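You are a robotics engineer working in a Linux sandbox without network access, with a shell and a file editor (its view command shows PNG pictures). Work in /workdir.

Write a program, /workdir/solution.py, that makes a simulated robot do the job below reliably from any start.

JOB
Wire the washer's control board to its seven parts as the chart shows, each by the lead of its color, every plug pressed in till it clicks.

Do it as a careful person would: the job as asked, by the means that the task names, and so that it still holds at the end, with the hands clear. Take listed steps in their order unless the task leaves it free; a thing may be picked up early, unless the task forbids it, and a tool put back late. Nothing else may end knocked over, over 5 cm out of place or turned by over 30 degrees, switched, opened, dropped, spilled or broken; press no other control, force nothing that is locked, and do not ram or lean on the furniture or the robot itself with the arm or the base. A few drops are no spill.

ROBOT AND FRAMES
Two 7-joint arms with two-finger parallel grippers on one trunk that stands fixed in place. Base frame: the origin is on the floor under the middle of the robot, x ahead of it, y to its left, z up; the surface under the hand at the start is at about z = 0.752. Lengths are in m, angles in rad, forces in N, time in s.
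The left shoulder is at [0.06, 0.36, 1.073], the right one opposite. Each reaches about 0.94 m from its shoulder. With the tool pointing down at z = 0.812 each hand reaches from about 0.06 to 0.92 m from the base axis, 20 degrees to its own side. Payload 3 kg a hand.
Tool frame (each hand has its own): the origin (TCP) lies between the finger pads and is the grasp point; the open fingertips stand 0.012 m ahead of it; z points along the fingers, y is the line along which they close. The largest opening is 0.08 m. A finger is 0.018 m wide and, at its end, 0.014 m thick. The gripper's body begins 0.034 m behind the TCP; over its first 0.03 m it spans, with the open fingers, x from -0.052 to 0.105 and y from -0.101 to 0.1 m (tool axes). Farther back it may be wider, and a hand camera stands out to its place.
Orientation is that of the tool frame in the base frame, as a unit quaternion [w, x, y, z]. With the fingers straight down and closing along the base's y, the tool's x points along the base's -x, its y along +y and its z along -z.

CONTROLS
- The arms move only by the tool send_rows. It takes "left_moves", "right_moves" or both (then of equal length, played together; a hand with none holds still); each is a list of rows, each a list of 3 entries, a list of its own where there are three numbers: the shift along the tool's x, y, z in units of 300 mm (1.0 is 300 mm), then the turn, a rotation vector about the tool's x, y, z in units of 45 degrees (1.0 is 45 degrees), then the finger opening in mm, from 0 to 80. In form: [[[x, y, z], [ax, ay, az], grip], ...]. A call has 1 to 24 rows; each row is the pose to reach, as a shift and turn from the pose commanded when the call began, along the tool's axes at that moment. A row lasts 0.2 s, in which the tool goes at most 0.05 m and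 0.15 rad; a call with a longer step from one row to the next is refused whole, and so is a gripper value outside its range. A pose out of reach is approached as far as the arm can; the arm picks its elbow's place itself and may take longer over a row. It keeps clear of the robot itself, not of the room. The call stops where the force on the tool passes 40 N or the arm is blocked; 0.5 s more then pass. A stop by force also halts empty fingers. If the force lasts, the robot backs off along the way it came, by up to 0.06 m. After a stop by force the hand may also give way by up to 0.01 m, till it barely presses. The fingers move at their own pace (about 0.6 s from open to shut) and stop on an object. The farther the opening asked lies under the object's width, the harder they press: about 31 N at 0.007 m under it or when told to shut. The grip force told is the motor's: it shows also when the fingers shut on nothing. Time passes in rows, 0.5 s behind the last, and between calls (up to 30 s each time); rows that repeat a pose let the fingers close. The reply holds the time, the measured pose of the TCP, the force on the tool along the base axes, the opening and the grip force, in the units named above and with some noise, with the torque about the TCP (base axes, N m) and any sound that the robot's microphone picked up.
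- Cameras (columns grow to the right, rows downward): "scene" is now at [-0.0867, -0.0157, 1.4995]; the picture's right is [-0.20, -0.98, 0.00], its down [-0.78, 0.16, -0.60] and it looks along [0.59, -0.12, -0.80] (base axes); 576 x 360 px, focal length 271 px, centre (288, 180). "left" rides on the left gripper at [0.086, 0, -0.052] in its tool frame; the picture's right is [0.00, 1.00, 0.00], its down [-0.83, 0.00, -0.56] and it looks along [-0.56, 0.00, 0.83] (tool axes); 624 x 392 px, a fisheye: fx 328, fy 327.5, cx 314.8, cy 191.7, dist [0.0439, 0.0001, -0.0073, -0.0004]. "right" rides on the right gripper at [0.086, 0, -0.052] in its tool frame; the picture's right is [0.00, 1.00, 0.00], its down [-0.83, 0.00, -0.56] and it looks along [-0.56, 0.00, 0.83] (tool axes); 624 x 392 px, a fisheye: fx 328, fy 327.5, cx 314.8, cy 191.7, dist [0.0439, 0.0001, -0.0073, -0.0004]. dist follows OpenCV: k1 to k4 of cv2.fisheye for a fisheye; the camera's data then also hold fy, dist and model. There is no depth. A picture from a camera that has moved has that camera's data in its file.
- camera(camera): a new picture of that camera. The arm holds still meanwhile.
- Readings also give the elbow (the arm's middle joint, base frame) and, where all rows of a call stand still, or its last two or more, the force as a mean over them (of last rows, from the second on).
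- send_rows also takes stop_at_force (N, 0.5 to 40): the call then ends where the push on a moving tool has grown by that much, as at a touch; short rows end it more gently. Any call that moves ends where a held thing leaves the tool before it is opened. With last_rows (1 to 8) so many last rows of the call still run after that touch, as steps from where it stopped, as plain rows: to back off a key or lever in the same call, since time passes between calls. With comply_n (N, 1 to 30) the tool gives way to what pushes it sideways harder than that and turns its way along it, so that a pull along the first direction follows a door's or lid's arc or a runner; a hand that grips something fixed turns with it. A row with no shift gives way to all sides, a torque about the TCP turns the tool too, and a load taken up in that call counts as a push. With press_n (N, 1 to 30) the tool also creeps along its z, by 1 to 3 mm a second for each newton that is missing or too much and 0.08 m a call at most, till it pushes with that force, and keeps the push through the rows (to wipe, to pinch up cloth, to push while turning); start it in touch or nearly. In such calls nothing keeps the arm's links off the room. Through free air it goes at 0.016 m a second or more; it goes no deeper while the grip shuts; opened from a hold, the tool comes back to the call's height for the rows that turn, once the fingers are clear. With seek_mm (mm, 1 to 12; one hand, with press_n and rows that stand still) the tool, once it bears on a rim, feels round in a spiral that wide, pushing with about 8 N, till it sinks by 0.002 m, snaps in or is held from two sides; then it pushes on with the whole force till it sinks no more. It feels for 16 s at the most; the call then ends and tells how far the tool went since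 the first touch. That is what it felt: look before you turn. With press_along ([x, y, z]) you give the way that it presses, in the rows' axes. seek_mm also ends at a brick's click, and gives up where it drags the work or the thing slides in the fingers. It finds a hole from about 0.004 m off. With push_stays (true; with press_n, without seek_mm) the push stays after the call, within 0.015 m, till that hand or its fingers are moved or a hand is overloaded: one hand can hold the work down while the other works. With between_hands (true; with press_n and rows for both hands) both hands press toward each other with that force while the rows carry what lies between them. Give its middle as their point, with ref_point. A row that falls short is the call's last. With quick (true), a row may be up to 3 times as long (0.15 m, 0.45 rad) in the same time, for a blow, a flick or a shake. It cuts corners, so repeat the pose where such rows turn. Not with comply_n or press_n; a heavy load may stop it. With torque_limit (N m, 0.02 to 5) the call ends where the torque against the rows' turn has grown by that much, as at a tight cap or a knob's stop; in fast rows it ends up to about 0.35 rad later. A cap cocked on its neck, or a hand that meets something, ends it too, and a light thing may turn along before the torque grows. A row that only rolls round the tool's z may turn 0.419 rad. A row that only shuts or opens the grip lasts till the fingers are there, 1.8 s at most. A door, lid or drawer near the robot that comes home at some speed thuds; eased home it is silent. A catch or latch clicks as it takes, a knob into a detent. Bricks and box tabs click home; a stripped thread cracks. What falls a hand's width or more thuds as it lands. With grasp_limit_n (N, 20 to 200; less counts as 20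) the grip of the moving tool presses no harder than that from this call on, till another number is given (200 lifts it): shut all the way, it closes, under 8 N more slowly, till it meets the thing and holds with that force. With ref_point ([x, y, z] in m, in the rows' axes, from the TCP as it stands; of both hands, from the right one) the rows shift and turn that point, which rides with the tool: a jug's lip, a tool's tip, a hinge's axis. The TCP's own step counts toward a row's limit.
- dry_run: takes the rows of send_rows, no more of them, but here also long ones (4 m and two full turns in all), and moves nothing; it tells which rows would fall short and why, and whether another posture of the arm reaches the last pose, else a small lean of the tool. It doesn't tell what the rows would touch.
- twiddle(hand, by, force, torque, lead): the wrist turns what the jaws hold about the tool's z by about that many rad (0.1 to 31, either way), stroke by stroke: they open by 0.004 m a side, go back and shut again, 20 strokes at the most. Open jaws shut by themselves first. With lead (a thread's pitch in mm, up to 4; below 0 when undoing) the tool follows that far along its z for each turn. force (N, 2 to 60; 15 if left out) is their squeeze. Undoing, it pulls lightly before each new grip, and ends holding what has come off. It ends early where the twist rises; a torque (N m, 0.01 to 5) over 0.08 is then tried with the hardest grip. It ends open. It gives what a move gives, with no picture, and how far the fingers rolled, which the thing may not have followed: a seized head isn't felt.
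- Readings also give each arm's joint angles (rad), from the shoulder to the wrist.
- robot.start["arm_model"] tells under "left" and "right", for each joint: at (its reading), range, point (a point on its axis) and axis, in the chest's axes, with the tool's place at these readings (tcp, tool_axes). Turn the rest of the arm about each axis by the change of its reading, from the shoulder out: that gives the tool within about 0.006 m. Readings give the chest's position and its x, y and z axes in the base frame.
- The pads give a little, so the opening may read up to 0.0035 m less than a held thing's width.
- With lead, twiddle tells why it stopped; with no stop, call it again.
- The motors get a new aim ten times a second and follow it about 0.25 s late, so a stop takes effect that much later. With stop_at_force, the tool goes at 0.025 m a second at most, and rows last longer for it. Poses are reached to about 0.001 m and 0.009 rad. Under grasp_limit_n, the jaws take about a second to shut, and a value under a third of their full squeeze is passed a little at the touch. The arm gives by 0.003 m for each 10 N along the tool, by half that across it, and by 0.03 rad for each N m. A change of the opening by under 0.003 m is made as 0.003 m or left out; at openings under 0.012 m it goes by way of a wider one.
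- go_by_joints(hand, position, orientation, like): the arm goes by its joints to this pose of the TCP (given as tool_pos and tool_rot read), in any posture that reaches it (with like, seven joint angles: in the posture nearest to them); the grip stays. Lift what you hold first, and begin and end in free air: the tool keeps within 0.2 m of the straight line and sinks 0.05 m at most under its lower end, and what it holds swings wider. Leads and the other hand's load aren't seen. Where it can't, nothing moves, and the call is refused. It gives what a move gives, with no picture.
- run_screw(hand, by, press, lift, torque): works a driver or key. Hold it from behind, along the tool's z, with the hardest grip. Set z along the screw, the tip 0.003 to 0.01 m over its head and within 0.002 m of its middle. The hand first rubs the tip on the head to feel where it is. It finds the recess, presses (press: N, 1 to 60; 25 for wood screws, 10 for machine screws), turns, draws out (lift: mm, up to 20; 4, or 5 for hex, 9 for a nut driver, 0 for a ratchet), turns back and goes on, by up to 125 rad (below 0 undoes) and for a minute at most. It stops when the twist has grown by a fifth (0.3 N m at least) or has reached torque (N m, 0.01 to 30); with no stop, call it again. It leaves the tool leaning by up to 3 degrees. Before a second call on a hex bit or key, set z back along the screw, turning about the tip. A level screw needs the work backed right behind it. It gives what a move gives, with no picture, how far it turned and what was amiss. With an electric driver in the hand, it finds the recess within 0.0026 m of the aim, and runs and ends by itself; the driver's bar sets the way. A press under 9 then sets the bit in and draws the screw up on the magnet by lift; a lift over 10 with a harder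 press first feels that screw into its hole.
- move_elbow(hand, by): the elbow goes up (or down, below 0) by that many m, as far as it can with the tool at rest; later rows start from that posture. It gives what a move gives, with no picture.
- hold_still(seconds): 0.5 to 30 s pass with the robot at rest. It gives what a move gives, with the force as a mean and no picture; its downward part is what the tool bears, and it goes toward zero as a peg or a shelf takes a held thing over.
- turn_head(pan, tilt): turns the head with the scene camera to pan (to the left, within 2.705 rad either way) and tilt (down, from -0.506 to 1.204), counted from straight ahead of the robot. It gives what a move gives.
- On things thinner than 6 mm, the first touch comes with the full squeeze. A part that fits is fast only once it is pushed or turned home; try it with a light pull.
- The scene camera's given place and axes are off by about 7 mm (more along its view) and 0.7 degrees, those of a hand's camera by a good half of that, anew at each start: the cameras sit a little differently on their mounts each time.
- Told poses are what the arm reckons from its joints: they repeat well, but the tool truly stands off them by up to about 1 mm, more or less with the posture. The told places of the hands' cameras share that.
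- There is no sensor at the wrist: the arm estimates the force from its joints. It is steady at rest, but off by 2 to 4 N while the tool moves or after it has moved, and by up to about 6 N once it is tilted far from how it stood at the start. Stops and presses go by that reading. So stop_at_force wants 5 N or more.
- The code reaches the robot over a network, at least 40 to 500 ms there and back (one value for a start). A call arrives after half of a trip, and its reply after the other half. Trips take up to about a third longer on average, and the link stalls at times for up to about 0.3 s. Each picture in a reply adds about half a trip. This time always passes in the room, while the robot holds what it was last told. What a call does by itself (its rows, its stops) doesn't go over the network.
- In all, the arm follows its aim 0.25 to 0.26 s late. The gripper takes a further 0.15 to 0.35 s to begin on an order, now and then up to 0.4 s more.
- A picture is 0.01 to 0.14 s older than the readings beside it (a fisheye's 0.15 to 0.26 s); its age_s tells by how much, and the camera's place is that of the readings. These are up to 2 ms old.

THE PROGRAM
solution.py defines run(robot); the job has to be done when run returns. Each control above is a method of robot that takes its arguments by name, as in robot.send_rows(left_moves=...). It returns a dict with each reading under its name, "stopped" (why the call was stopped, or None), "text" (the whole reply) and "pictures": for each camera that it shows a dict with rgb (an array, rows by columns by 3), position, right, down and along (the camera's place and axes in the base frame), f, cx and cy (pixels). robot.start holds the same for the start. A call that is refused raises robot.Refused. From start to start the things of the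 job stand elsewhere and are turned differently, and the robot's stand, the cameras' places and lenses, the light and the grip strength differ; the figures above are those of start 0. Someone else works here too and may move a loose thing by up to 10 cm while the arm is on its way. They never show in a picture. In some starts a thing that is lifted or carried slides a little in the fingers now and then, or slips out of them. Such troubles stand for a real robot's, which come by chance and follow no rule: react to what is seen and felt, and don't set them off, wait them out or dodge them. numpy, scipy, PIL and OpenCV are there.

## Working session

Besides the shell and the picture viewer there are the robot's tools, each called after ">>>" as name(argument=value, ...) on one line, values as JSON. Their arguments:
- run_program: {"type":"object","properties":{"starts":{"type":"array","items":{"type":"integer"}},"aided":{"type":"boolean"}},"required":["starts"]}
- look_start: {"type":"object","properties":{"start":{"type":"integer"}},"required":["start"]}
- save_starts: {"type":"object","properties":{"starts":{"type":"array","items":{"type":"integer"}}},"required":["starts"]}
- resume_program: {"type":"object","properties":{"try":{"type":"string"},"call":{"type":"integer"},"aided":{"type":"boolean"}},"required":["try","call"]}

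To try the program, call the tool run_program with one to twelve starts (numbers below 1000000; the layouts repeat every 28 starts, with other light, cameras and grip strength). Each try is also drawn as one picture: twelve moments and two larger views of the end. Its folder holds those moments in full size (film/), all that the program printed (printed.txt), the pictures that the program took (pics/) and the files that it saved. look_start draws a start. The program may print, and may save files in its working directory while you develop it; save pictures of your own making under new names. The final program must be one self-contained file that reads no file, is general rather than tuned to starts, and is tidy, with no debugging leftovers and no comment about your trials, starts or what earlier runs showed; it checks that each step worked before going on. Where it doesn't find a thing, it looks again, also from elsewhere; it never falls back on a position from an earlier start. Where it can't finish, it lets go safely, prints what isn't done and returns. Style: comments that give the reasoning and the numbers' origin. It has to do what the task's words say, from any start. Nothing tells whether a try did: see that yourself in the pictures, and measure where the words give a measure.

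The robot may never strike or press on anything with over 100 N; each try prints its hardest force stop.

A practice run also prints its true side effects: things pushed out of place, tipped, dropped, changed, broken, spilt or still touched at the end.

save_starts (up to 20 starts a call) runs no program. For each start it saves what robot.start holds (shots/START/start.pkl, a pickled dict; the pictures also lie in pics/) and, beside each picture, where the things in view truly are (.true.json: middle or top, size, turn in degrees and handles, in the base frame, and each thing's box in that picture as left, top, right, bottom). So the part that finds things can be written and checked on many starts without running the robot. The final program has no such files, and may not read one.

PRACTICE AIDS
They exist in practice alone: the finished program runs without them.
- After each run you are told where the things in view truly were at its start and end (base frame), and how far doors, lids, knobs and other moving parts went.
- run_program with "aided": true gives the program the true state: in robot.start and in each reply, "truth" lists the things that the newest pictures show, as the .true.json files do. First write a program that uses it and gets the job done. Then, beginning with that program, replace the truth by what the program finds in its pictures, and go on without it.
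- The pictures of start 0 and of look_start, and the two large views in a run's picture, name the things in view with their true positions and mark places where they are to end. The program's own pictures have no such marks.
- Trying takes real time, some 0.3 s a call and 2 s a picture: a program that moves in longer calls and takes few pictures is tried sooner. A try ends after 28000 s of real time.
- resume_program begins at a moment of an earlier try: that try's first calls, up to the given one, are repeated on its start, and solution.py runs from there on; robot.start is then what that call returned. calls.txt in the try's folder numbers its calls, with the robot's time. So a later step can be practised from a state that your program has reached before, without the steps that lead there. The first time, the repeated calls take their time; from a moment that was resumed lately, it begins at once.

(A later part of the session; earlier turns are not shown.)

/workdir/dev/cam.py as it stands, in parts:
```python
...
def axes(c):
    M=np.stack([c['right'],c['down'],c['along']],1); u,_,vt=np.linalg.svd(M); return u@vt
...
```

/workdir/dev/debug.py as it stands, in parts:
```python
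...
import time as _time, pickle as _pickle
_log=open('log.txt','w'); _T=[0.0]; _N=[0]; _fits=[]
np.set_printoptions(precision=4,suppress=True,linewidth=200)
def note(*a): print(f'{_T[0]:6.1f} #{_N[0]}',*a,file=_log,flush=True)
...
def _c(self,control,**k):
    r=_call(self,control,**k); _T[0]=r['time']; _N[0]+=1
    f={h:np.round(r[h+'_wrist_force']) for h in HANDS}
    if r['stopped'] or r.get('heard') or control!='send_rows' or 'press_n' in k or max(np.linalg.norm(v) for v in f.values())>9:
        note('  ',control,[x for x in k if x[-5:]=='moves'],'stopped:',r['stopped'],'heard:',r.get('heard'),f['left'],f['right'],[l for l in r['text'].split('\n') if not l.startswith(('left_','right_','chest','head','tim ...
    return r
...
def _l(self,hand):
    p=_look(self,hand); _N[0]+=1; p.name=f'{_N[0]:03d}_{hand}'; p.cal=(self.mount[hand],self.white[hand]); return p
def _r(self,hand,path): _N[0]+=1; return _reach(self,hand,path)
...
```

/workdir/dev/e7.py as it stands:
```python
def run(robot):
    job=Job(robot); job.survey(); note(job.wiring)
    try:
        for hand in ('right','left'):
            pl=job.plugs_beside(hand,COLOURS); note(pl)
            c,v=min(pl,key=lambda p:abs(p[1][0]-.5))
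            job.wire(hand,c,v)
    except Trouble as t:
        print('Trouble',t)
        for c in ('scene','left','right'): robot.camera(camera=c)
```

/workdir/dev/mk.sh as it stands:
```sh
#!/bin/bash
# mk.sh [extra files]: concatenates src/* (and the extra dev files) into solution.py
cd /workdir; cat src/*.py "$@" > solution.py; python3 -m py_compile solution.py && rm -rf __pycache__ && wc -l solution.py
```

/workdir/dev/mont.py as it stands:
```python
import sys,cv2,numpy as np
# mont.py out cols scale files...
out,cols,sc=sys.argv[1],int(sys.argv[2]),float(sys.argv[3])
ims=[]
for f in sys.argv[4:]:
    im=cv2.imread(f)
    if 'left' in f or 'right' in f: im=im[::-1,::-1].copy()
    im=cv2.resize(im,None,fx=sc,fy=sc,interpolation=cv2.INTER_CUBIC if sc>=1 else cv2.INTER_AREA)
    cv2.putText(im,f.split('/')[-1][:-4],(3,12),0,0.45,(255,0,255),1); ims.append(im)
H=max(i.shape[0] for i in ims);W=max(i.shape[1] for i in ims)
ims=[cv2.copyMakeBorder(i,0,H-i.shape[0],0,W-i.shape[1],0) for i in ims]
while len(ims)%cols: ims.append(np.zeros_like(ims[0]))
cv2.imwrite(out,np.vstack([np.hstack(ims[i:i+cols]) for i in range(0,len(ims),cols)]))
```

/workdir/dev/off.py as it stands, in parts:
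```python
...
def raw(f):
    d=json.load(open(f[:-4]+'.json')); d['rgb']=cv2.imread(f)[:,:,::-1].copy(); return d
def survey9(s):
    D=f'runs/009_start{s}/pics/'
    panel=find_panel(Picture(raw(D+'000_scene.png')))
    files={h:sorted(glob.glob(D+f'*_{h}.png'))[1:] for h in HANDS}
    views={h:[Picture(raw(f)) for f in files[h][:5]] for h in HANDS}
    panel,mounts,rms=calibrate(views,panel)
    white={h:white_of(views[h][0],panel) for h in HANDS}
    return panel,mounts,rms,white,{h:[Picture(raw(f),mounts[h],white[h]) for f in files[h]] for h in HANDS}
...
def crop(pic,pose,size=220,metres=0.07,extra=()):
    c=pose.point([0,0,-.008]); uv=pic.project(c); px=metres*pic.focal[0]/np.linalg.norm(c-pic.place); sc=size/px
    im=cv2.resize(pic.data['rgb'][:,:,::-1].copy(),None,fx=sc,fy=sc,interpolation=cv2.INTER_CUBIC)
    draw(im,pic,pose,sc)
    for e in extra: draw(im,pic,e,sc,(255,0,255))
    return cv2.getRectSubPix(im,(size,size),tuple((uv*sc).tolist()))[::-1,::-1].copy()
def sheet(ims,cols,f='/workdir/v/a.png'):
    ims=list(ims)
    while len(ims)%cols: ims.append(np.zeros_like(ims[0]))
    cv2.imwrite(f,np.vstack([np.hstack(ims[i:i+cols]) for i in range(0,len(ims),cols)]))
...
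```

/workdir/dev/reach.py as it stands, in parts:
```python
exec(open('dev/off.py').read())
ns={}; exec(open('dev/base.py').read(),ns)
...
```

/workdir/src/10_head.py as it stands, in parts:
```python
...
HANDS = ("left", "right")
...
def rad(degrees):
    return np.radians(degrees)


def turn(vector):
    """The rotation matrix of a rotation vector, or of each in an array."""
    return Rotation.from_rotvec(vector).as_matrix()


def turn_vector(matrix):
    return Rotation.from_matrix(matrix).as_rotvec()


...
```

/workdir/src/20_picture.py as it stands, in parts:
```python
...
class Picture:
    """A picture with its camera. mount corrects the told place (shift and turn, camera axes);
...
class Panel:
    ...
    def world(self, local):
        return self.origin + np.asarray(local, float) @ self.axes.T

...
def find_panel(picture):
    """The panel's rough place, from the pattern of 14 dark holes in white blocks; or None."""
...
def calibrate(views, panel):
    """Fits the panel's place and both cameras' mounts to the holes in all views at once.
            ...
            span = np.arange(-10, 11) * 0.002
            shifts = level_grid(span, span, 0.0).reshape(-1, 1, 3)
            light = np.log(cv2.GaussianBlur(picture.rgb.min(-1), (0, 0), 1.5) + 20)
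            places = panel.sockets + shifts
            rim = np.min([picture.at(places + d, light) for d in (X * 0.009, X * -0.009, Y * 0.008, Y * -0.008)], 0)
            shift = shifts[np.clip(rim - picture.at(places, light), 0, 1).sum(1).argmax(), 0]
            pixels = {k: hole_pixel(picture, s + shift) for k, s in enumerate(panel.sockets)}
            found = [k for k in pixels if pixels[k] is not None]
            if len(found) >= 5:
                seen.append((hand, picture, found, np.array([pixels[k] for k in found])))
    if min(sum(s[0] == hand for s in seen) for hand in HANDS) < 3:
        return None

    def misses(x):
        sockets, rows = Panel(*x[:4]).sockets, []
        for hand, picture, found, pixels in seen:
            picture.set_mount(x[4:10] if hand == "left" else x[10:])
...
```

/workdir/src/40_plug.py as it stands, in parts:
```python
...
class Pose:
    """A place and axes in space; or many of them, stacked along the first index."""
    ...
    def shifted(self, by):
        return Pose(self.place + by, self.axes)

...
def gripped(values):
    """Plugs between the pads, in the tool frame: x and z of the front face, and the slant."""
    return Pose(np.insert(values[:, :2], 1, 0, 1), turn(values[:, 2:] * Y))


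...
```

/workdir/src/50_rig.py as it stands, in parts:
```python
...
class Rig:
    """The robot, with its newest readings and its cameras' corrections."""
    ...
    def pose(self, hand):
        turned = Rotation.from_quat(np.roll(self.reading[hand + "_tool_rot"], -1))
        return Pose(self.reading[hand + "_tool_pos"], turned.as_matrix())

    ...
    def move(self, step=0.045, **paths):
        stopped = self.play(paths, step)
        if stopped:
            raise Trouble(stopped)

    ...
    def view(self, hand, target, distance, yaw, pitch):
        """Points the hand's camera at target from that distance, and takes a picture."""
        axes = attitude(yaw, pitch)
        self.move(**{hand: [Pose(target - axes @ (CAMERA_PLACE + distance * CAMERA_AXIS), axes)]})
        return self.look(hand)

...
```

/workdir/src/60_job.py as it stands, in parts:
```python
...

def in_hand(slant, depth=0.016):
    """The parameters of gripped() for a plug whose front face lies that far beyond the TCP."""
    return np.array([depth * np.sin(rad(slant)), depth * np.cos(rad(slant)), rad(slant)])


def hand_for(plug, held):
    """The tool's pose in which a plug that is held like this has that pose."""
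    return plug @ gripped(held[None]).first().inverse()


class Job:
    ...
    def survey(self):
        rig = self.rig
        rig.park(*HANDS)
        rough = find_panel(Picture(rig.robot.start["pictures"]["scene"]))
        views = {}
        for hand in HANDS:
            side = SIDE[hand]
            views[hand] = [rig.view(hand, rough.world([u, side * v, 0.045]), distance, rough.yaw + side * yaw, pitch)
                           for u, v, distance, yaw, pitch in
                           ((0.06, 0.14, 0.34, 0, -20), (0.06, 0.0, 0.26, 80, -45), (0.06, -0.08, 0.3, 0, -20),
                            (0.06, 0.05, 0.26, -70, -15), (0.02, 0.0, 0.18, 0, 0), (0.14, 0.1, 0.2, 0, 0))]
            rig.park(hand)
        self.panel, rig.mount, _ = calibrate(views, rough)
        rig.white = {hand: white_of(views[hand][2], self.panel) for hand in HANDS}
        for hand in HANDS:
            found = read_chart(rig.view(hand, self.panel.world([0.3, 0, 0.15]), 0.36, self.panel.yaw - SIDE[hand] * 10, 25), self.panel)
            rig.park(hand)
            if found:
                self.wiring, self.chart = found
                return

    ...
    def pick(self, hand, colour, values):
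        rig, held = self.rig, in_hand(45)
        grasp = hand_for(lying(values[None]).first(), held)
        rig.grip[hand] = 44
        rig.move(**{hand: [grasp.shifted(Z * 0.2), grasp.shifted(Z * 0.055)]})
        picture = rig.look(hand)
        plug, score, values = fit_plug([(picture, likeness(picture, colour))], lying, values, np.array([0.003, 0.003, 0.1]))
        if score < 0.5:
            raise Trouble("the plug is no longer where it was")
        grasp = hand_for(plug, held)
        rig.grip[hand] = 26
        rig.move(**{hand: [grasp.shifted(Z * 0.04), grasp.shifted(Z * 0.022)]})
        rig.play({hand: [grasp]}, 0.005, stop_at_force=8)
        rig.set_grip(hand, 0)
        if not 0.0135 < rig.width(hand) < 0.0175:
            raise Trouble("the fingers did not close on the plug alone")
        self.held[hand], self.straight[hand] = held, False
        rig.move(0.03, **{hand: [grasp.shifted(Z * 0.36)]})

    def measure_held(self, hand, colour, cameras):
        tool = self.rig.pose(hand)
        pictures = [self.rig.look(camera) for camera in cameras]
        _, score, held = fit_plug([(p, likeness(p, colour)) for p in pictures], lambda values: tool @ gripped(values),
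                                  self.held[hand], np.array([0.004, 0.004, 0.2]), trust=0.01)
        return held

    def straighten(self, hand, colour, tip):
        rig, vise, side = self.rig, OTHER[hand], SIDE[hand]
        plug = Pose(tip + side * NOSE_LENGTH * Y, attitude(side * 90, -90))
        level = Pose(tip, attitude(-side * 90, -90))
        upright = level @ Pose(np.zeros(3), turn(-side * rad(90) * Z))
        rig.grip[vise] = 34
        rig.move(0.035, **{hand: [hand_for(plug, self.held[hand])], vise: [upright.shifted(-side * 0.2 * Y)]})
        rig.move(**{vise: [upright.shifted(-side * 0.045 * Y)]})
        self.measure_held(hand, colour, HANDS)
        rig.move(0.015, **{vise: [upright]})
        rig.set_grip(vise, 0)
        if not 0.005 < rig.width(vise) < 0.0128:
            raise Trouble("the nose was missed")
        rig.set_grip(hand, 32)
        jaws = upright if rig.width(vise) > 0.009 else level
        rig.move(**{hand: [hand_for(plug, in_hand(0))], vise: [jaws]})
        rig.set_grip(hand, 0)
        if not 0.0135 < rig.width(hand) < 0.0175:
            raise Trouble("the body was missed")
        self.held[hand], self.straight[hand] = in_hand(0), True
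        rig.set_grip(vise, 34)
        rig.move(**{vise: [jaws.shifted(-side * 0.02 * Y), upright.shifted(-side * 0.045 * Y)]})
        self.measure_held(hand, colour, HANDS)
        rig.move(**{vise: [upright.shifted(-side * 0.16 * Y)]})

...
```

View /workdir/v/a.png

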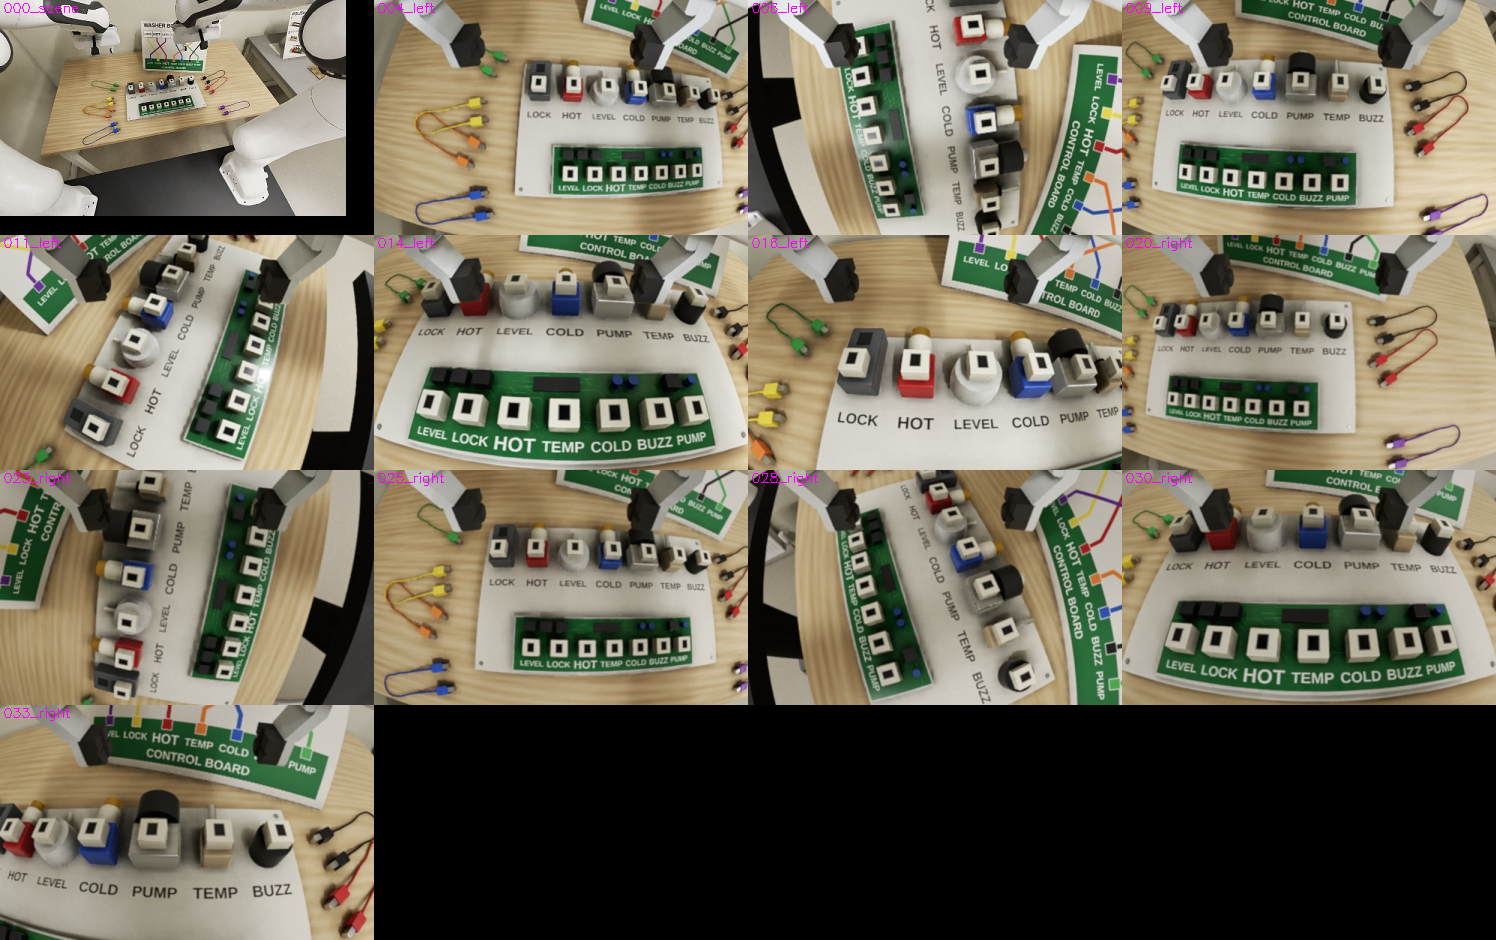

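```bash
cd /workdir && cat > dev/t13.py <<'E'
exec(open('dev/off.py').read())
D='runs/012_start0/pics/'
rough=find_panel(Picture(raw(D+'000_scene.png'))); print(rough.values)
for h in HANDS:
    for f in sorted(glob.glob(D+f'*_{h}.png'))[1:3]:
        r=find_panel(Picture(raw(f))); print(f,r and r.values)
views={h:[Picture(raw(f)) for f in sorted(glob.glob(D+f'*_{h}.png'))[1:]] for h in HANDS}
exec(open('src/20_picture.py').read().replace("            if len(found) >= 5","            print(hand,shift,len(found))\n            if len(found) >= 5"))
r=calibrate(views,find_panel(views['left'][0])); print(r[0].values,r[1],r[2])
E
python3 dev/t13.py; head -12 runs/012_start4/calls.txt | cut -c1-150; python3 dev/mont.py v/a.png 3 0.8 $(ls runs/012_start4/pics/*.png | tail -n 6)
```

```text
[ 0.482  -0.094   0.74    0.0175]
runs/012_start0/pics/004_left.png [ 0.45   -0.102   0.74   -0.0175]
runs/012_start0/pics/006_left.png None
runs/012_start0/pics/020_right.png [ 0.45 -0.1   0.74  0.  ]
runs/012_start0/pics/023_right.png [ 0.458 -0.096  0.74   0.   ]
left [0.    0.002 0.   ] 14
left [0.004 0.    0.   ] 10
left [0.002 0.004 0.   ] 14
left [0.004 0.006 0.   ] 11
left [0.    0.004 0.   ] 12
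left [0.    0.006 0.   ] 5
right [0.002 0.004 0.   ] 14
right [0.006 0.004 0.   ] 12
right [0.004 0.004 0.   ] 14
right [0.004 0.002 0.   ] 12
right [0.004 0.004 0.   ] 12
right [0.004 0.006 0.   ] 5
[ 0.4547 -0.1004  0.74   -0.0005] {'left': array([-0.0013,  0.0037,  0.0026,  0.0005,  0.0028, -0.0094]), 'right': array([-0.0015, -0.0019,  0.0016, -0.0111,  0.    ,  0.0034])} 0.1841488768803118
1 2.7 s send_rows
2 5.5 s send_rows
3 5.8 s camera
4 9.1 s send_rows
5 9.4 s camera
6 12.7 s send_rows
7 13.0 s camera
8 15.9 s send_rows
9 16.2 s camera
10 19.1 s send_rows
11 19.4 s camera
12 21.3 s send_rows
```

View /workdir/v/a.png

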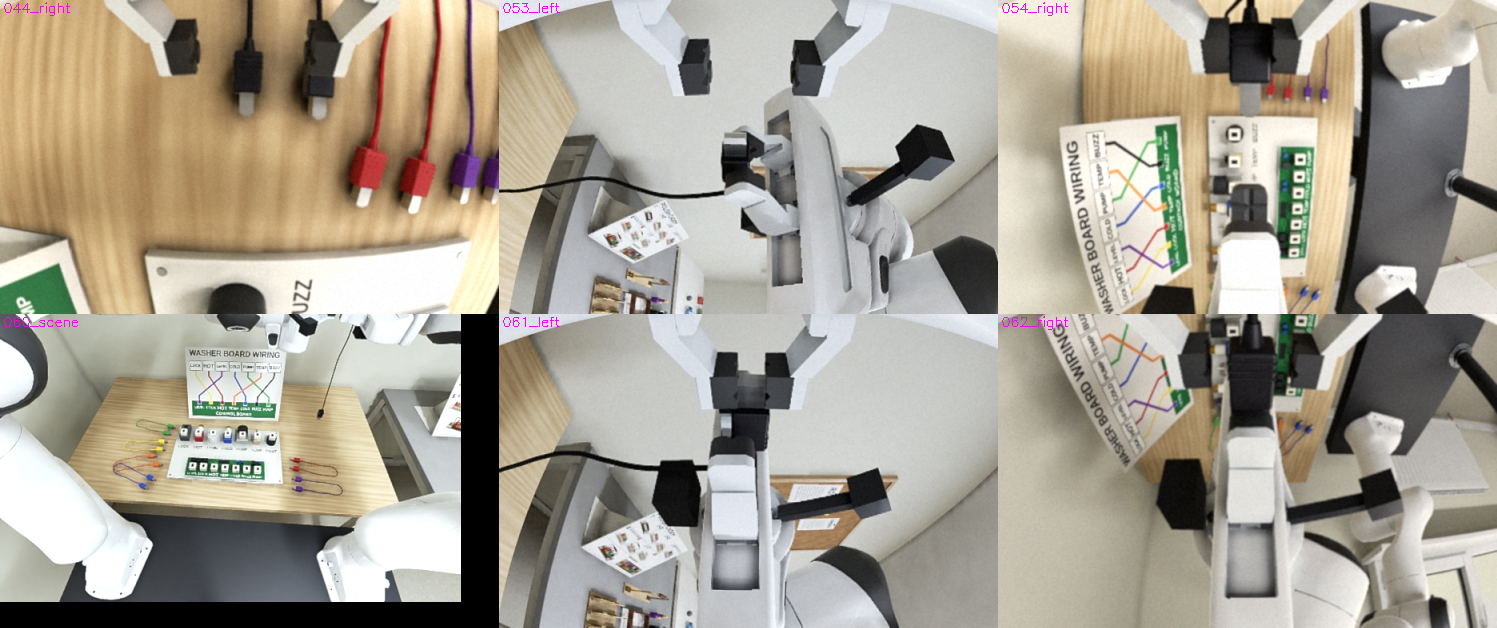

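```bash
cd /workdir && python3 - <<'E'
s=open('src/60_job.py').read()
s=s.replace('''        views = {}
        for hand in HANDS:''','''        rough = find_panel(rig.view("left", rough.world([0.06, 0.05, 0.045]), 0.36, rough.yaw, -20))
        views = {}
        for hand in HANDS:''')
s=s.replace('''def in_hand(slant, depth=0.016):
    """The parameters of gripped() for a plug whose front face lies that far beyond the TCP."""
    return np.array([depth * np.sin(rad(slant)), depth * np.cos(rad(slant)), rad(slant)])''','''def in_hand(slant, under=0.0):
    """The parameters of gripped() for a plug at that slant, its axis that far under the TCP. With
    the front face 16 mm beyond the TCP, the fingertips stay 4 mm off the socket and the vise."""
    x, _, z = turn(rad(slant) * Y) @ [-under, 0, 0.016]
    return np.array([x, z, rad(slant)])''')
s=s.replace("rig, held = self.rig, in_hand(45)","rig, held = self.rig, in_hand(45, 0.0075)")
s=s.replace('''        self.measure_held(hand, colour, HANDS)
        rig.move(0.015, **{vise: [upright]})''','''        self.held[hand] = self.measure_held(hand, colour, HANDS)
        rig.move(0.015, **{hand: [hand_for(plug, self.held[hand])], vise: [upright.shifted(-side * 0.02 * Y)]})
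        rig.move(0.015, **{vise: [upright]})''')
open('src/60_job.py','w').write(s)
s=open('dev/debug.py').read()
s=s.replace('''_N[0]+=1; p.name=f'{_N[0]:03d}_{hand}';''','''_N[0]+=1; _K[hand]+=1; p.name=f'{hand}{_K[hand]}';''').replace("_fits=[]","_fits=[]; _K={'left':0,'right':0}")
s=s.replace("'chest','head','time','heard','stopped'","'chest','head','time','heard','stopped','left joint','right joint'")
s+='''_play=Rig.play
def _p(self,paths,*a,**k):
    r=_play(self,paths,*a,**k)
    if r:
        for h in paths: note('   play',h,'miss',np.round((self.pose(h).place-paths[h][-1].place)*1000,1),np.round(turn_vector(self.pose(h).axes@paths[h][-1].axes.T),3),self.reading[h+'_wrist_force'],self.reading[h+'_joint angles'],r[:60])
    return r
Rig.play=_p
'''
open('dev/debug.py','w').write(s)
E
cat > dev/fits.py <<'E'
# fits.py run [who] [colour]: overlays of the logged fits
exec(open('/workdir/dev/off.py').read())
def load(run):
    files={h:sorted(glob.glob(f'/workdir/runs/{run}/pics/*_{h}.png')) for h in HANDS}
    F=pickle.load(open(f'/workdir/runs/{run}/fits.pkl','rb'))
    for f in F:
        f['pics']=lambda f=f:[Picture(raw(files[n.rstrip('0123456789')][int(n.lstrip('leftrigh'))]),*cal) for n,cal in f['views']]
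    return F
if __name__=='__main__' and len(sys.argv)>1:
    ims=[]
    for f in load(sys.argv[1]):
        if all(a in (f['who'],f['colour']) for a in sys.argv[2:]):
            for (n,_),p in zip(f['views'],f['pics']()):
                im=crop(p,Pose(f['place'],f['axes']),170,.07); cv2.putText(im,f"{f['who'][:5]} {n} {f['score']:.2f}",(2,10),0,.38,(255,0,255)); ims.append(im)
    sheet(ims[:54],9)
E
dev/mk.sh dev/debug.py dev/e7.py
```

```text
777 solution.py
```

>>> run_program(starts=[0,4])

```text
start 0: the program ran to its end; ended at 378 s after 174 calls; force stops 0; side effects: none; picture: runs/013_start0/film.png
truly, at the start (base frame, m): yellow lead middle [0.547, 0.31, 0.745]; yellow plug middle [0.547, 0.206, 0.748], turned -78.0 degrees; yellow plug middle [0.586, 0.215, 0.748], turned -138.0 degrees; red lead middle [0.578, -0.47, 0.743]; red plug middle [0.507, -0.392, 0.748], turned -65.0 degrees; red plug middle [0.544, -0.373, 0.748], turned -66.0 degrees; purple lead middle [0.377, -0.509, 0.743]; purple plug middle [0.342, -0.411, 0.748], turned -82.0 degrees; purple plug middle [0.383, -0.405, 0.748], turned -79.0 degrees; blue lead middle [0.355, 0.284, 0.743]; blue plug middle [0.365, 0.181, 0.748], turned -75.0 degrees; blue plug middle [0.405, 0.193, 0.748], turned -72.0 degrees; green lead middle [0.725, 0.278, 0.743]; green plug middle [0.656, 0.2, 0.748], turned -119.0 degrees; green plug middle [0.692, 0.179, 0.748], turned -123.0 degrees; orange lead middle [0.521, 0.31, 0.744]
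truly, at the end (base frame, m): yellow lead middle [0.552, 0.297, 0.761]; yellow plug middle [0.603, 0.227, 0.749], turned 29.0 degrees; yellow plug middle [0.601, 0.197, 0.748], turned 24.0 degrees; red lead middle [0.562, -0.048, 0.82]; red plug middle [0.455, -0.058, 0.784], turned 0.0 degrees; red plug middle [0.61, 0.024, 0.804], turned 180.0 degrees; purple lead middle [0.377, -0.509, 0.743]; purple plug middle [0.342, -0.411, 0.748], turned -82.0 degrees; purple plug middle [0.383, -0.405, 0.748], turned -79.0 degrees; blue lead middle [0.355, 0.284, 0.743]; blue plug middle [0.365, 0.181, 0.748], turned -75.0 degrees; blue plug middle [0.405, 0.193, 0.748], turned -72.0 degrees; green lead middle [0.725, 0.278, 0.743]; green plug middle [0.656, 0.2, 0.748], turned -119.0 degrees; green plug middle [0.692, 0.179, 0.748], turned -123.0 degrees; orange lead middle [0.555, -0.181, 0.816]

start 4: the program ran to its end; ended at 286 s after 156 calls; force stops 0; side effects: wb yellow lead a is still touched; picture: runs/013_start4/film.png
truly, at the start (base frame, m): yellow lead middle [0.461, 0.43, 0.743]; yellow plug middle [0.442, 0.328, 0.748], turned -88.0 degrees; yellow plug middle [0.484, 0.329, 0.748], turned -86.0 degrees; red lead middle [0.39, -0.33, 0.743]; red plug middle [0.386, -0.226, 0.748], turned -101.0 degrees; red plug middle [0.427, -0.232, 0.748], turned -103.0 degrees; purple lead middle [0.309, -0.33, 0.743]; purple plug middle [0.295, -0.228, 0.748], turned -94.0 degrees; purple plug middle [0.337, -0.23, 0.748], turned -91.0 degrees; blue lead middle [0.324, 0.434, 0.744]; blue plug middle [0.265, 0.35, 0.748], turned -146.0 degrees; blue plug middle [0.303, 0.332, 0.748], turned -129.0 degrees; green lead middle [0.58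, 0.415, 0.743]; green plug middle [0.532, 0.323, 0.748], turned -104.0 degrees; green plug middle [0.573, 0.311, 0.748], turned -108.0 degrees; orange lead middle [0.367, 0.438, 0.744]
truly, at the end (base frame, m): yellow lead middle [0.468, 0.19, 0.909]; yellow plug middle [0.43, 0.249, 1.018], turned 92.0 degrees; yellow plug middle [0.51, 0.236, 0.804], turned 180.0 degrees; red lead middle [0.39, -0.33, 0.743]; red plug middle [0.386, -0.226, 0.748], turned -101.0 degrees; red plug middle [0.427, -0.232, 0.748], turned -103.0 degrees; purple lead middle [0.309, -0.33, 0.743]; purple plug middle [0.295, -0.228, 0.748], turned -94.0 degrees; purple plug middle [0.337, -0.23, 0.748], turned -91.0 degrees; blue lead middle [0.324, 0.434, 0.744]; blue plug middle [0.265, 0.35, 0.748], turned -146.0 degrees; blue plug middle [0.303, 0.332, 0.748], turned -129.0 degrees; green lead middle [0.58, 0.415, 0.743]; green plug middle [0.532, 0.323, 0.748], turned -104.0 degrees; green plug middle [0.573, 0.311, 0.748], turned -108.0 degrees; orange lead middle [0.367, 0.438, 0.744]
Trouble the nose was missed
```

```bash
cd /workdir
tail -n +5 runs/013_start0/log.txt | cut -c1-210; echo; tail -n +5 runs/013_start4/log.txt | cut -c1-210; python3 dev/fits.py 013_start0
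```

```text
  71.5 #34 wire right red [ 0.5103 -0.3978  2.1152]
  71.5 #34 pick right red [ 0.5103 -0.3978  2.1152]
  80.0 #36    fit pick ['right8'] 0.91 start [ 0.5103 -0.3978  2.1152] -> [ 0.5108 -0.398   2.1216]
  86.2 #39    shut right 15.3
  89.9 #40 straighten right red [ 0.4847 -0.27    1.28  ]
  96.5 #44    fit measure_held ['left9', 'right9'] 0.61 start [0.006  0.0166 0.7854] -> [0.0061 0.0176 0.7718]
 103.4 #47    shut left 10.9
 109.3 #50    shut right 16.0
 112.7 #54    fit measure_held ['left10', 'right10'] 0.53 start [0.    0.016 0.   ] -> [ 0.0004  0.0164 -0.0135]
 116.3 #55 catch left red
 121.7 #57    send_rows ['left_moves'] stopped: None heard: None [ 1.  0. -2.] [-8. -2. -4.] []
 125.2 #59    send_rows ['left_moves'] stopped: None heard: None [ 2. -1. -1.] [-8. -2. -5.] []
 125.2 #60    fit catch ['left11', 'left12'] 0.91 start [ 0.4899 -0.3384  0.9492  0.      0.      0.    ] -> [ 0.4902 -0.3393  0.9515  0.0649  0.0819  0.0002]
 125.2 #60    fit catch ['left11', 'left12'] 0.91 start [ 0.4899 -0.3384  0.9492  0.5236  0.      0.    ] -> [ 0.4902 -0.3391  0.9516  0.0664  0.0904  0.002 ]
 125.2 #60    fit catch ['left11', 'left12'] 0.91 start [ 0.4899 -0.3384  0.9492  1.0472  0.      0.    ] -> [ 0.4902 -0.3394  0.9514  1.6359  0.0772 -0.0007]
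 128.1 #62    fit catch ['left11', 'left12', 'left13'] 0.88 start [ 0.4902 -0.3391  0.9516 -1.5044  0.0904  0.002 ] -> [ 0.4901 -0.3398  0.952  -1.5027  0.0418  0.0023]
 133.8 #65    shut left 16.0
 133.8 #65 insert right red
 144.2 #68    fit measure_held ['right11'] 0.93 start [0.    0.016 0.   ] -> [0.0036 0.0151 0.165 ]
 148.4 #70    send_rows ['right_moves'] stopped: stopped in row 4 (right hand): the force on the tool changed by as much as was asked; the commanded pose now lies on the row's line, as far along as the tool got
 148.4 #70    play right miss [-0.4 -0.2 13.2] [ 0.002  0.002 -0.006] [-0.5, -1.3, 0.9] [0.347, 0.375, 0.271, 2.393, -0.25, 0.396, 0.836] stopped in row 4 (right hand): the force on the tool changed
 153.7 #71    send_rows ['right_moves'] stopped: stopped in row 8 (right hand): it sank and bears again, or is held from two sides; the commanded pose is now the measured one heard: snap [ 2. -0. -0.] [-1. -0. 
 165.2 #76 straighten left red [ 0.5297 -0.0885  0.9984]
 171.2 #80    fit measure_held ['left15', 'right13'] 0.58 start [0.0126 0.0099 0.9076] -> [0.0098 0.0125 0.8599]
 177.7 #83    shut right 10.9
 183.7 #86    shut left 16.0
 187.1 #88    send_rows ['right_moves'] stopped: None heard: None [ 1. -2. -4.] [-8. -2. -5.] []
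 187.1 #90    fit measure_held ['left16', 'right14'] 0.53 start [0.    0.016 0.   ] -> [0.0001 0.0164 0.0476]
 190.5 #91    send_rows ['right_moves'] stopped: None heard: None [ 0. -2. -4.] [-8. -2. -4.] []
 194.7 #92 insert left red
 200.9 #95    fit measure_held ['left17'] 0.93 start [0.    0.016 0.   ] -> [0.0036 0.0151 0.2275]
 205.3 #97    send_rows ['left_moves'] stopped: stopped in row 7 (left hand): the force on the tool changed by as much as was asked; the commanded pose now lies on the row's line, as far along as the tool got h
 205.3 #97    play left miss [0.4 0.1 6.6] [-0.002 -0.002  0.004] [1.2, 0.1, -0.8] [0.115, 0.703, 0.464, 1.822, -0.452, 0.721, 0.833] stopped in row 7 (left hand): the force on the tool changed 
 213.3 #98    send_rows ['left_moves'] stopped: stopped in row 8 (left hand): it sank and bears again, or is held from two sides; the commanded pose is now the measured one heard: snap [0. 1. 0.] [-0. -1. -1.] 
 224.9 #104 [('orange', array([0.4654, 0.2339, 4.3783])), ('orange', array([0.5038, 0.2122, 4.2307])), ('yellow', array([0.5455, 0.2119, 4.9279])), ('yellow', array([0.5847, 0.221 , 4.9217])), ('green', array([
 224.9 #104 wire left orange [0.5038 0.2122 4.2307]
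 224.9 #104 pick left orange [0.5038 0.2122 4.2307]
 234.7 #106    fit pick ['left20'] 0.76 start [0.5038 0.2122 4.2307] -> [0.5047 0.2122 4.2772]
 239.4 #108    send_rows ['left_moves'] stopped: stopped in row 6 (left hand): the force on the tool changed by as much as was asked; the commanded pose now lies on the row's line, as far along as the tool got 
 239.4 #108    play left miss [0.7 0.4 1.8] [ 0.002 -0.002  0.003] [1.5, -0.1, -0.2] [-0.236, 0.609, 0.335, 2.225, 0.773, 0.813, 0.534] stopped in row 6 (left hand): the force on the tool changed 
 241.2 #109    shut left 15.3
 244.8 #110 straighten left orange [0.4847 0.1395 1.28  ]
 248.5 #111    send_rows ['left_moves', 'right_moves'] stopped: None heard: None [ 2.  0. -2.] [-8. -2. -5.] []
 250.6 #112    send_rows ['right_moves'] stopped: None heard: None [ 2. -0. -1.] [-8. -2. -4.] []
 250.6 #114    fit measure_held ['left21', 'right15'] 0.66 start [0.006  0.0166 0.7854] -> [0.0063 0.0184 0.7873]
 253.7 #115    send_rows ['left_moves', 'right_moves'] stopped: None heard: None [ 2. -0. -2.] [-8. -1. -5.] []
 257.1 #117    shut right 10.9
 263.2 #120    shut left 16.0
 266.6 #124    fit measure_held ['left22', 'right16'] 0.53 start [0.    0.016 0.   ] -> [-0.0001  0.0166  0.0507]
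 270.2 #125    send_rows ['right_moves'] stopped: None heard: None [ 1. -1. -4.] [-8. -1. -5.] []
 270.2 #125 catch right orange
 279.5 #130    fit catch ['right17', 'right18'] 0.92 start [0.4804 0.2149 0.9523 0.     0.     0.    ] -> [ 0.4808  0.213   0.9552  1.2525 -0.0434 -0.0037]
 279.5 #130    fit catch ['right17', 'right18'] 0.92 start [0.4804 0.2149 0.9523 0.5236 0.     0.    ] -> [ 0.4808  0.213   0.9551  1.2556 -0.0447 -0.0084]
 279.5 #130    fit catch ['right17', 'right18'] 0.92 start [0.4804 0.2149 0.9523 1.0472 0.     0.    ] -> [ 0.4807  0.2129  0.955   1.2582 -0.0541 -0.0057]
 282.4 #132    fit catch ['right17', 'right18', 'right19'] 0.88 start [ 0.4808  0.213   0.9552  1.2525 -0.0434 -0.0037] -> [ 0.4818  0.2136  0.9554  0.7177 -0.0044 -0.0456]
 287.9 #135    shut right 16.0
 287.9 #135 insert left orange
 297.3 #138    fit measure_held ['left23'] 0.87 start [0.    0.016 0.   ] -> [0.0036 0.0154 0.2517]
 301.5 #140    send_rows ['left_moves'] stopped: stopped in row 5 (left hand): the force on the tool changed by as much as was asked; the commanded pose now lies on the row's line, as far along as the tool got 
 301.5 #140    play left miss [-0.1  0.1 12.6] [-0.     0.002 -0.004] [0.5, 1.8, 0.0] [0.304, 0.681, 0.564, 1.965, -0.578, 0.661, 1.232] stopped in row 5 (left hand): the force on the tool changed 
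 305.2 #141    send_rows ['left_moves'] stopped: stopped in row 8 (left hand): it sank and bears again, or is held from two sides; the commanded pose is now the measured one heard: snap [0. 2. 1.] [-2. -1. -2.]
 316.5 #146 straighten right orange [ 0.5297 -0.0705  0.9984]
 322.6 #150    fit measure_held ['left25', 'right21'] 0.63 start [0.0126 0.0099 0.9076] -> [0.0125 0.0088 0.854 ]
 329.3 #153    shut left 11.7
 336.4 #156    shut right 16.0
 338.3 #157    send_rows ['left_moves'] stopped: None heard: None [ 0. -1. -2.] [-8. -2. -4.] []
 342.0 #160    fit measure_held ['left26', 'right22'] 0.58 start [0.    0.016 0.   ] -> [0.0009 0.0173 0.0807]
 349.4 #162    send_rows ['left_moves'] stopped: None heard: None [ 1.  1. -0.] [-8. -2. -4.] []
 351.5 #163    go_by_joints [] stopped: None heard: None [0. 1. 0.] [-7. -2. -4.] []
 351.5 #163 insert right orange
 357.6 #166    fit measure_held ['right23'] 0.64 start [0.    0.016 0.   ] -> [0.0039 0.0158 0.1496]
 362.2 #168    send_rows ['right_moves'] stopped: stopped in row 6 (right hand): the force on the tool changed by as much as was asked; the commanded pose now lies on the row's line, as far along as the tool go
 362.2 #168    play right miss [1.2 0.  8.5] [-0.004  0.004 -0.   ] [-0.6, 0.2, -1.2] [-1.897, -0.84, 2.122, 2.073, 1.005, 0.846, -0.393] stopped in row 6 (right hand): the force on the tool changed
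 366.2 #169    send_rows ['right_moves'] stopped: stopped in row 8 (right hand): it sank and bears again, or is held from two sides; the commanded pose is now the measured one heard: snap [ 1.  0. -1.] [-1. -1.
 377.9 #174    go_by_joints [] stopped: None heard: None [ 1.  2. -0.] [-0. -0. -2.] []

  60.1 #34 wire right black [ 0.5032 -0.295   1.5605]
  60.1 #34 pick right black [ 0.5032 -0.295   1.5605]
  68.4 #36    fit pick ['right8'] 0.84 start [ 0.5032 -0.295   1.5605] -> [ 0.5042 -0.2954  1.5263]
  73.8 #39    shut right 15.9
  77.4 #40 straighten right black [ 0.48   -0.1902  1.28  ]
  83.3 #44    fit measure_held ['left9', 'right9'] 0.53 start [0.006  0.0166 0.7854] -> [0.0063 0.0166 0.764 ]
  88.7 #47    shut left 10.8
  93.8 #50    shut right 15.9
  96.8 #54    fit measure_held ['left10', 'right10'] 0.59 start [0.    0.016 0.   ] -> [-0.0006  0.017   0.0553]
  99.4 #55 catch left black
 107.7 #60    fit catch ['left11', 'left12'] 0.89 start [ 0.4761 -0.2586  0.9555  0.      0.      0.    ] -> [ 0.4761 -0.2634  0.9538 -0.0529  0.0285  0.0058]
 107.7 #60    fit catch ['left11', 'left12'] 0.89 start [ 0.4761 -0.2586  0.9555  0.5236  0.      0.    ] -> [ 0.4761 -0.2633  0.9538 -0.0522  0.0355  0.0051]
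 107.7 #60    fit catch ['left11', 'left12'] 0.89 start [ 0.4761 -0.2586  0.9555  1.0472  0.      0.    ] -> [ 0.4761 -0.2635  0.9537  1.5213  0.0266  0.0031]
 110.1 #62    fit catch ['left11', 'left12', 'left13'] 0.86 start [ 0.4761 -0.2635  0.9537 -1.6203  0.0266  0.0031] -> [ 0.4761 -0.2631  0.9539 -1.6639  0.0365  0.0089]
 114.5 #65    shut left 15.9
 114.5 #65 insert right black
 122.1 #68    fit measure_held ['right11'] 0.57 start [0.    0.016 0.   ] -> [0.0042 0.0149 0.2313]
 125.5 #70    send_rows ['right_moves'] stopped: stopped in row 5 (right hand): the force on the tool changed by as much as was asked; the commanded pose now lies on the row's line, as far along as the tool got
 125.5 #70    play right miss [ 0.6  0.  11.3] [-0.006 -0.002 -0.003] [-0.5, 0.8, 1.7] [0.456, 0.323, 0.005, 2.384, -0.019, 0.435, 0.48] stopped in row 5 (right hand): the force on the tool changed
 129.0 #71    send_rows ['right_moves'] stopped: stopped in row 8 (right hand): it sank and bears again, or is held from two sides; the commanded pose is now the measured one heard: snap [-0.  0. -3.] [-1.  1. 
 139.2 #76 straighten left black [ 0.4299 -0.1662  1.0185]
 144.7 #80    fit measure_held ['left15', 'right13'] 0.45 start [0.0126 0.0099 0.9076] -> [0.0094 0.0107 0.8845]
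 150.3 #83    shut right 10.8
 156.0 #86    shut left 15.9
 159.0 #90    fit measure_held ['left16', 'right14'] 0.47 start [0.    0.016 0.   ] -> [-0.0005  0.0157 -0.0431]
 165.2 #92 insert left black
 171.3 #95    fit measure_held ['left17'] 0.57 start [0.    0.016 0.   ] -> [0.0046 0.0138 0.2708]
 175.4 #97    send_rows ['left_moves'] stopped: stopped in row 7 (left hand): the force on the tool changed by as much as was asked; the commanded pose now lies on the row's line, as far along as the tool got h
 175.4 #97    play left miss [-0.2  0.5  5.3] [0.    0.    0.001] [1.2, -2.5, -0.1] [0.058, 0.55, 0.775, 2.354, -0.819, 0.524, 1.503] stopped in row 7 (left hand): the force on the tool changed 
 182.1 #98    send_rows ['left_moves'] stopped: stopped in row 8 (left hand): it sank and bears again, or is held from two sides; the commanded pose is now the measured one heard: snap [-1.  0. -0.] [-0.  2.  1
 192.3 #104 [('orange', array([0.4072, 0.3625, 4.7679])), ('orange', array([0.3667, 0.3304, 4.8213])), ('yellow', array([0.4422, 0.3344, 4.7426])), ('yellow', array([0.4843, 0.3355, 4.7468])), ('green', array([
 192.3 #104 wire left yellow [0.4843 0.3355 4.7468]
 192.3 #104 pick left yellow [0.4843 0.3355 4.7468]
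 202.0 #106    fit pick ['left20'] 0.86 start [0.4843 0.3355 4.7468] -> [0.4837 0.336  4.749 ]
 207.4 #109    shut left 15.4
 210.8 #110 straighten left yellow [0.48 0.27 1.28]
 217.0 #114    fit measure_held ['left21', 'right15'] 0.58 start [0.006  0.0166 0.7854] -> [0.0065 0.0168 0.7034]
 222.5 #117    shut right 11.1
 227.8 #120    shut left 15.9
 230.8 #124    fit measure_held ['left22', 'right16'] 0.54 start [0.    0.016 0.   ] -> [-0.0001  0.0146  0.0729]
 233.3 #125 catch right yellow
 241.2 #130    fit catch ['right17', 'right18'] 0.9 start [0.476  0.3385 0.9498 0.     0.     0.    ] -> [ 0.4773  0.3402  0.952   0.0687 -0.0426  0.0007]
 241.2 #130    fit catch ['right17', 'right18'] 0.9 start [0.476  0.3385 0.9498 0.5236 0.     0.    ] -> [ 0.4772  0.3402  0.952   0.0678 -0.0413  0.002 ]
 241.2 #130    fit catch ['right17', 'right18'] 0.9 start [0.476  0.3385 0.9498 1.0472 0.     0.    ] -> [ 0.4773  0.3402  0.952   1.6412 -0.0443  0.002 ]
 243.7 #132    fit catch ['right17', 'right18', 'right19'] 0.87 start [ 0.4772  0.3402  0.952   1.6386 -0.0413  0.002 ] -> [ 0.4773  0.341   0.9522  1.6508 -0.0036  0.0035]
 248.1 #135    shut right 15.9
 248.1 #135 insert left yellow
 255.5 #138    fit measure_held ['left23'] 0.84 start [0.    0.016 0.   ] -> [ 0.0003  0.0138 -0.047 ]
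 259.4 #140    send_rows ['left_moves'] stopped: stopped in row 6 (left hand): the force on the tool changed by as much as was asked; the commanded pose now lies on the row's line, as far along as the tool got 
 259.4 #140    play left miss [-0.1  0.   7.7] [ 0.004  0.    -0.003] [-0.2, -1.0, -0.7] [-0.194, 0.291, 0.415, 2.496, -0.316, 0.394, 0.497] stopped in row 6 (left hand): the force on the tool changed 
 263.4 #141    send_rows ['left_moves'] stopped: stopped in row 8 (left hand): it sank and bears again, or is held from two sides; the commanded pose is now the measured one heard: snap [-0. -1. -0.] [-1.  1. -
 273.6 #146 straighten right yellow [0.4297 0.2658 1.0185]
 279.0 #150    fit measure_held ['left25', 'right21'] 0.46 start [0.0126 0.0099 0.9076] -> [0.0112 0.0093 0.8761]
 284.8 #153    shut left 13.2
 284.8 #153  TROUBLE in straighten : the nose was missed
 284.8 #153  TROUBLE in wire : the nose was missed
```

View /workdir/v/a.png

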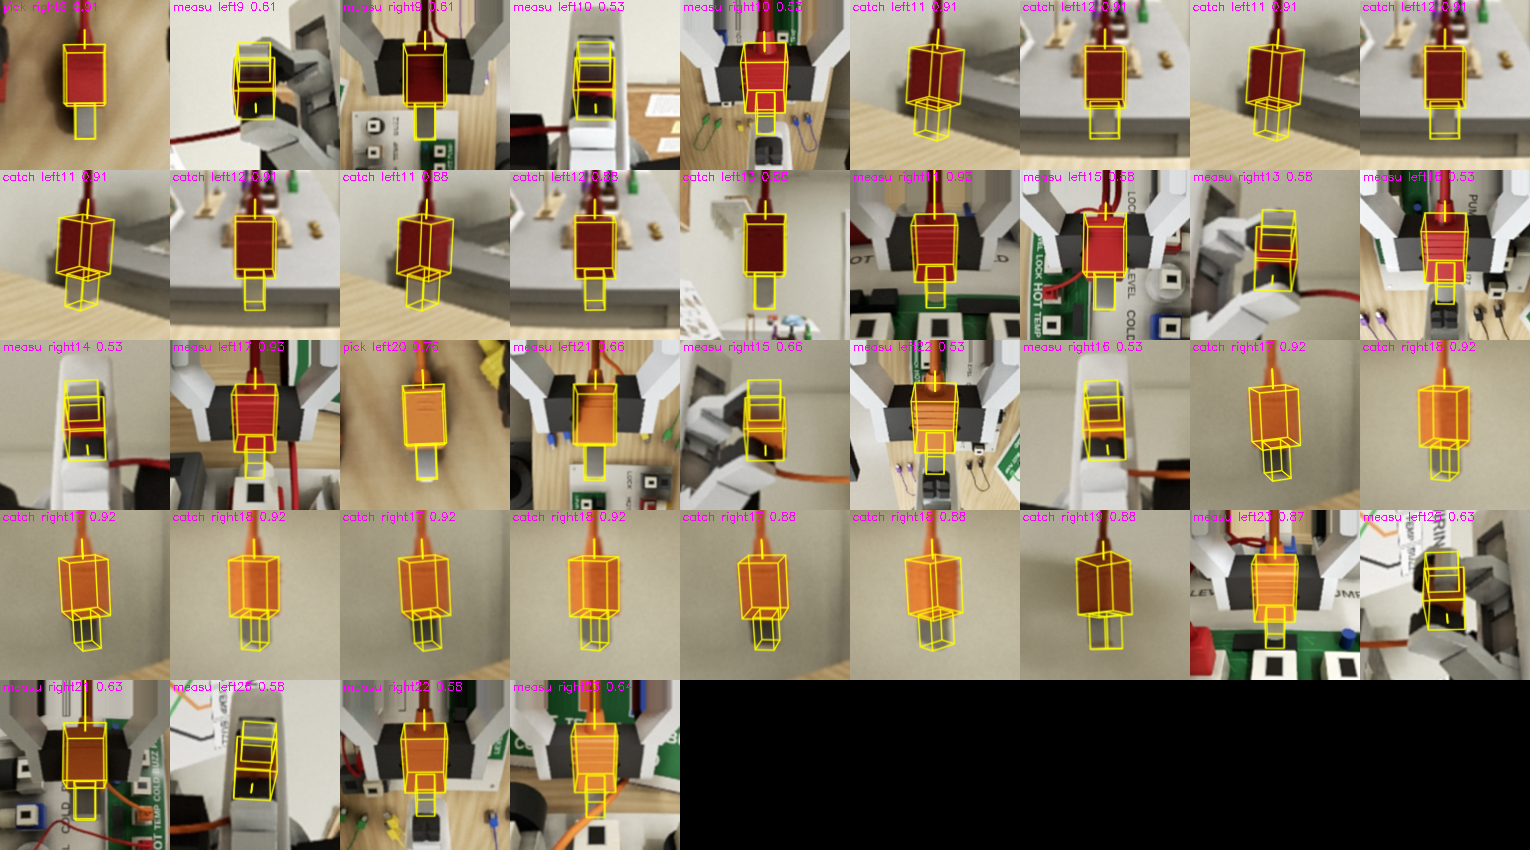

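```bash
cd /workdir && python3 dev/mont.py v/a.png 3 0.85 $(ls runs/013_start4/pics/*.png | tail -n 5) $(ls runs/013_start0/pics/*.png | tail -n 1); ls runs/013_start0/film
```

```text
00_0s.png
01_22s.png
02_48s.png
03_69s.png
04_94s.png
05_120s.png
06_148s.png
07_190s.png
08_225s.png
09_265s.png
10_335s.png
11_378s.png
```

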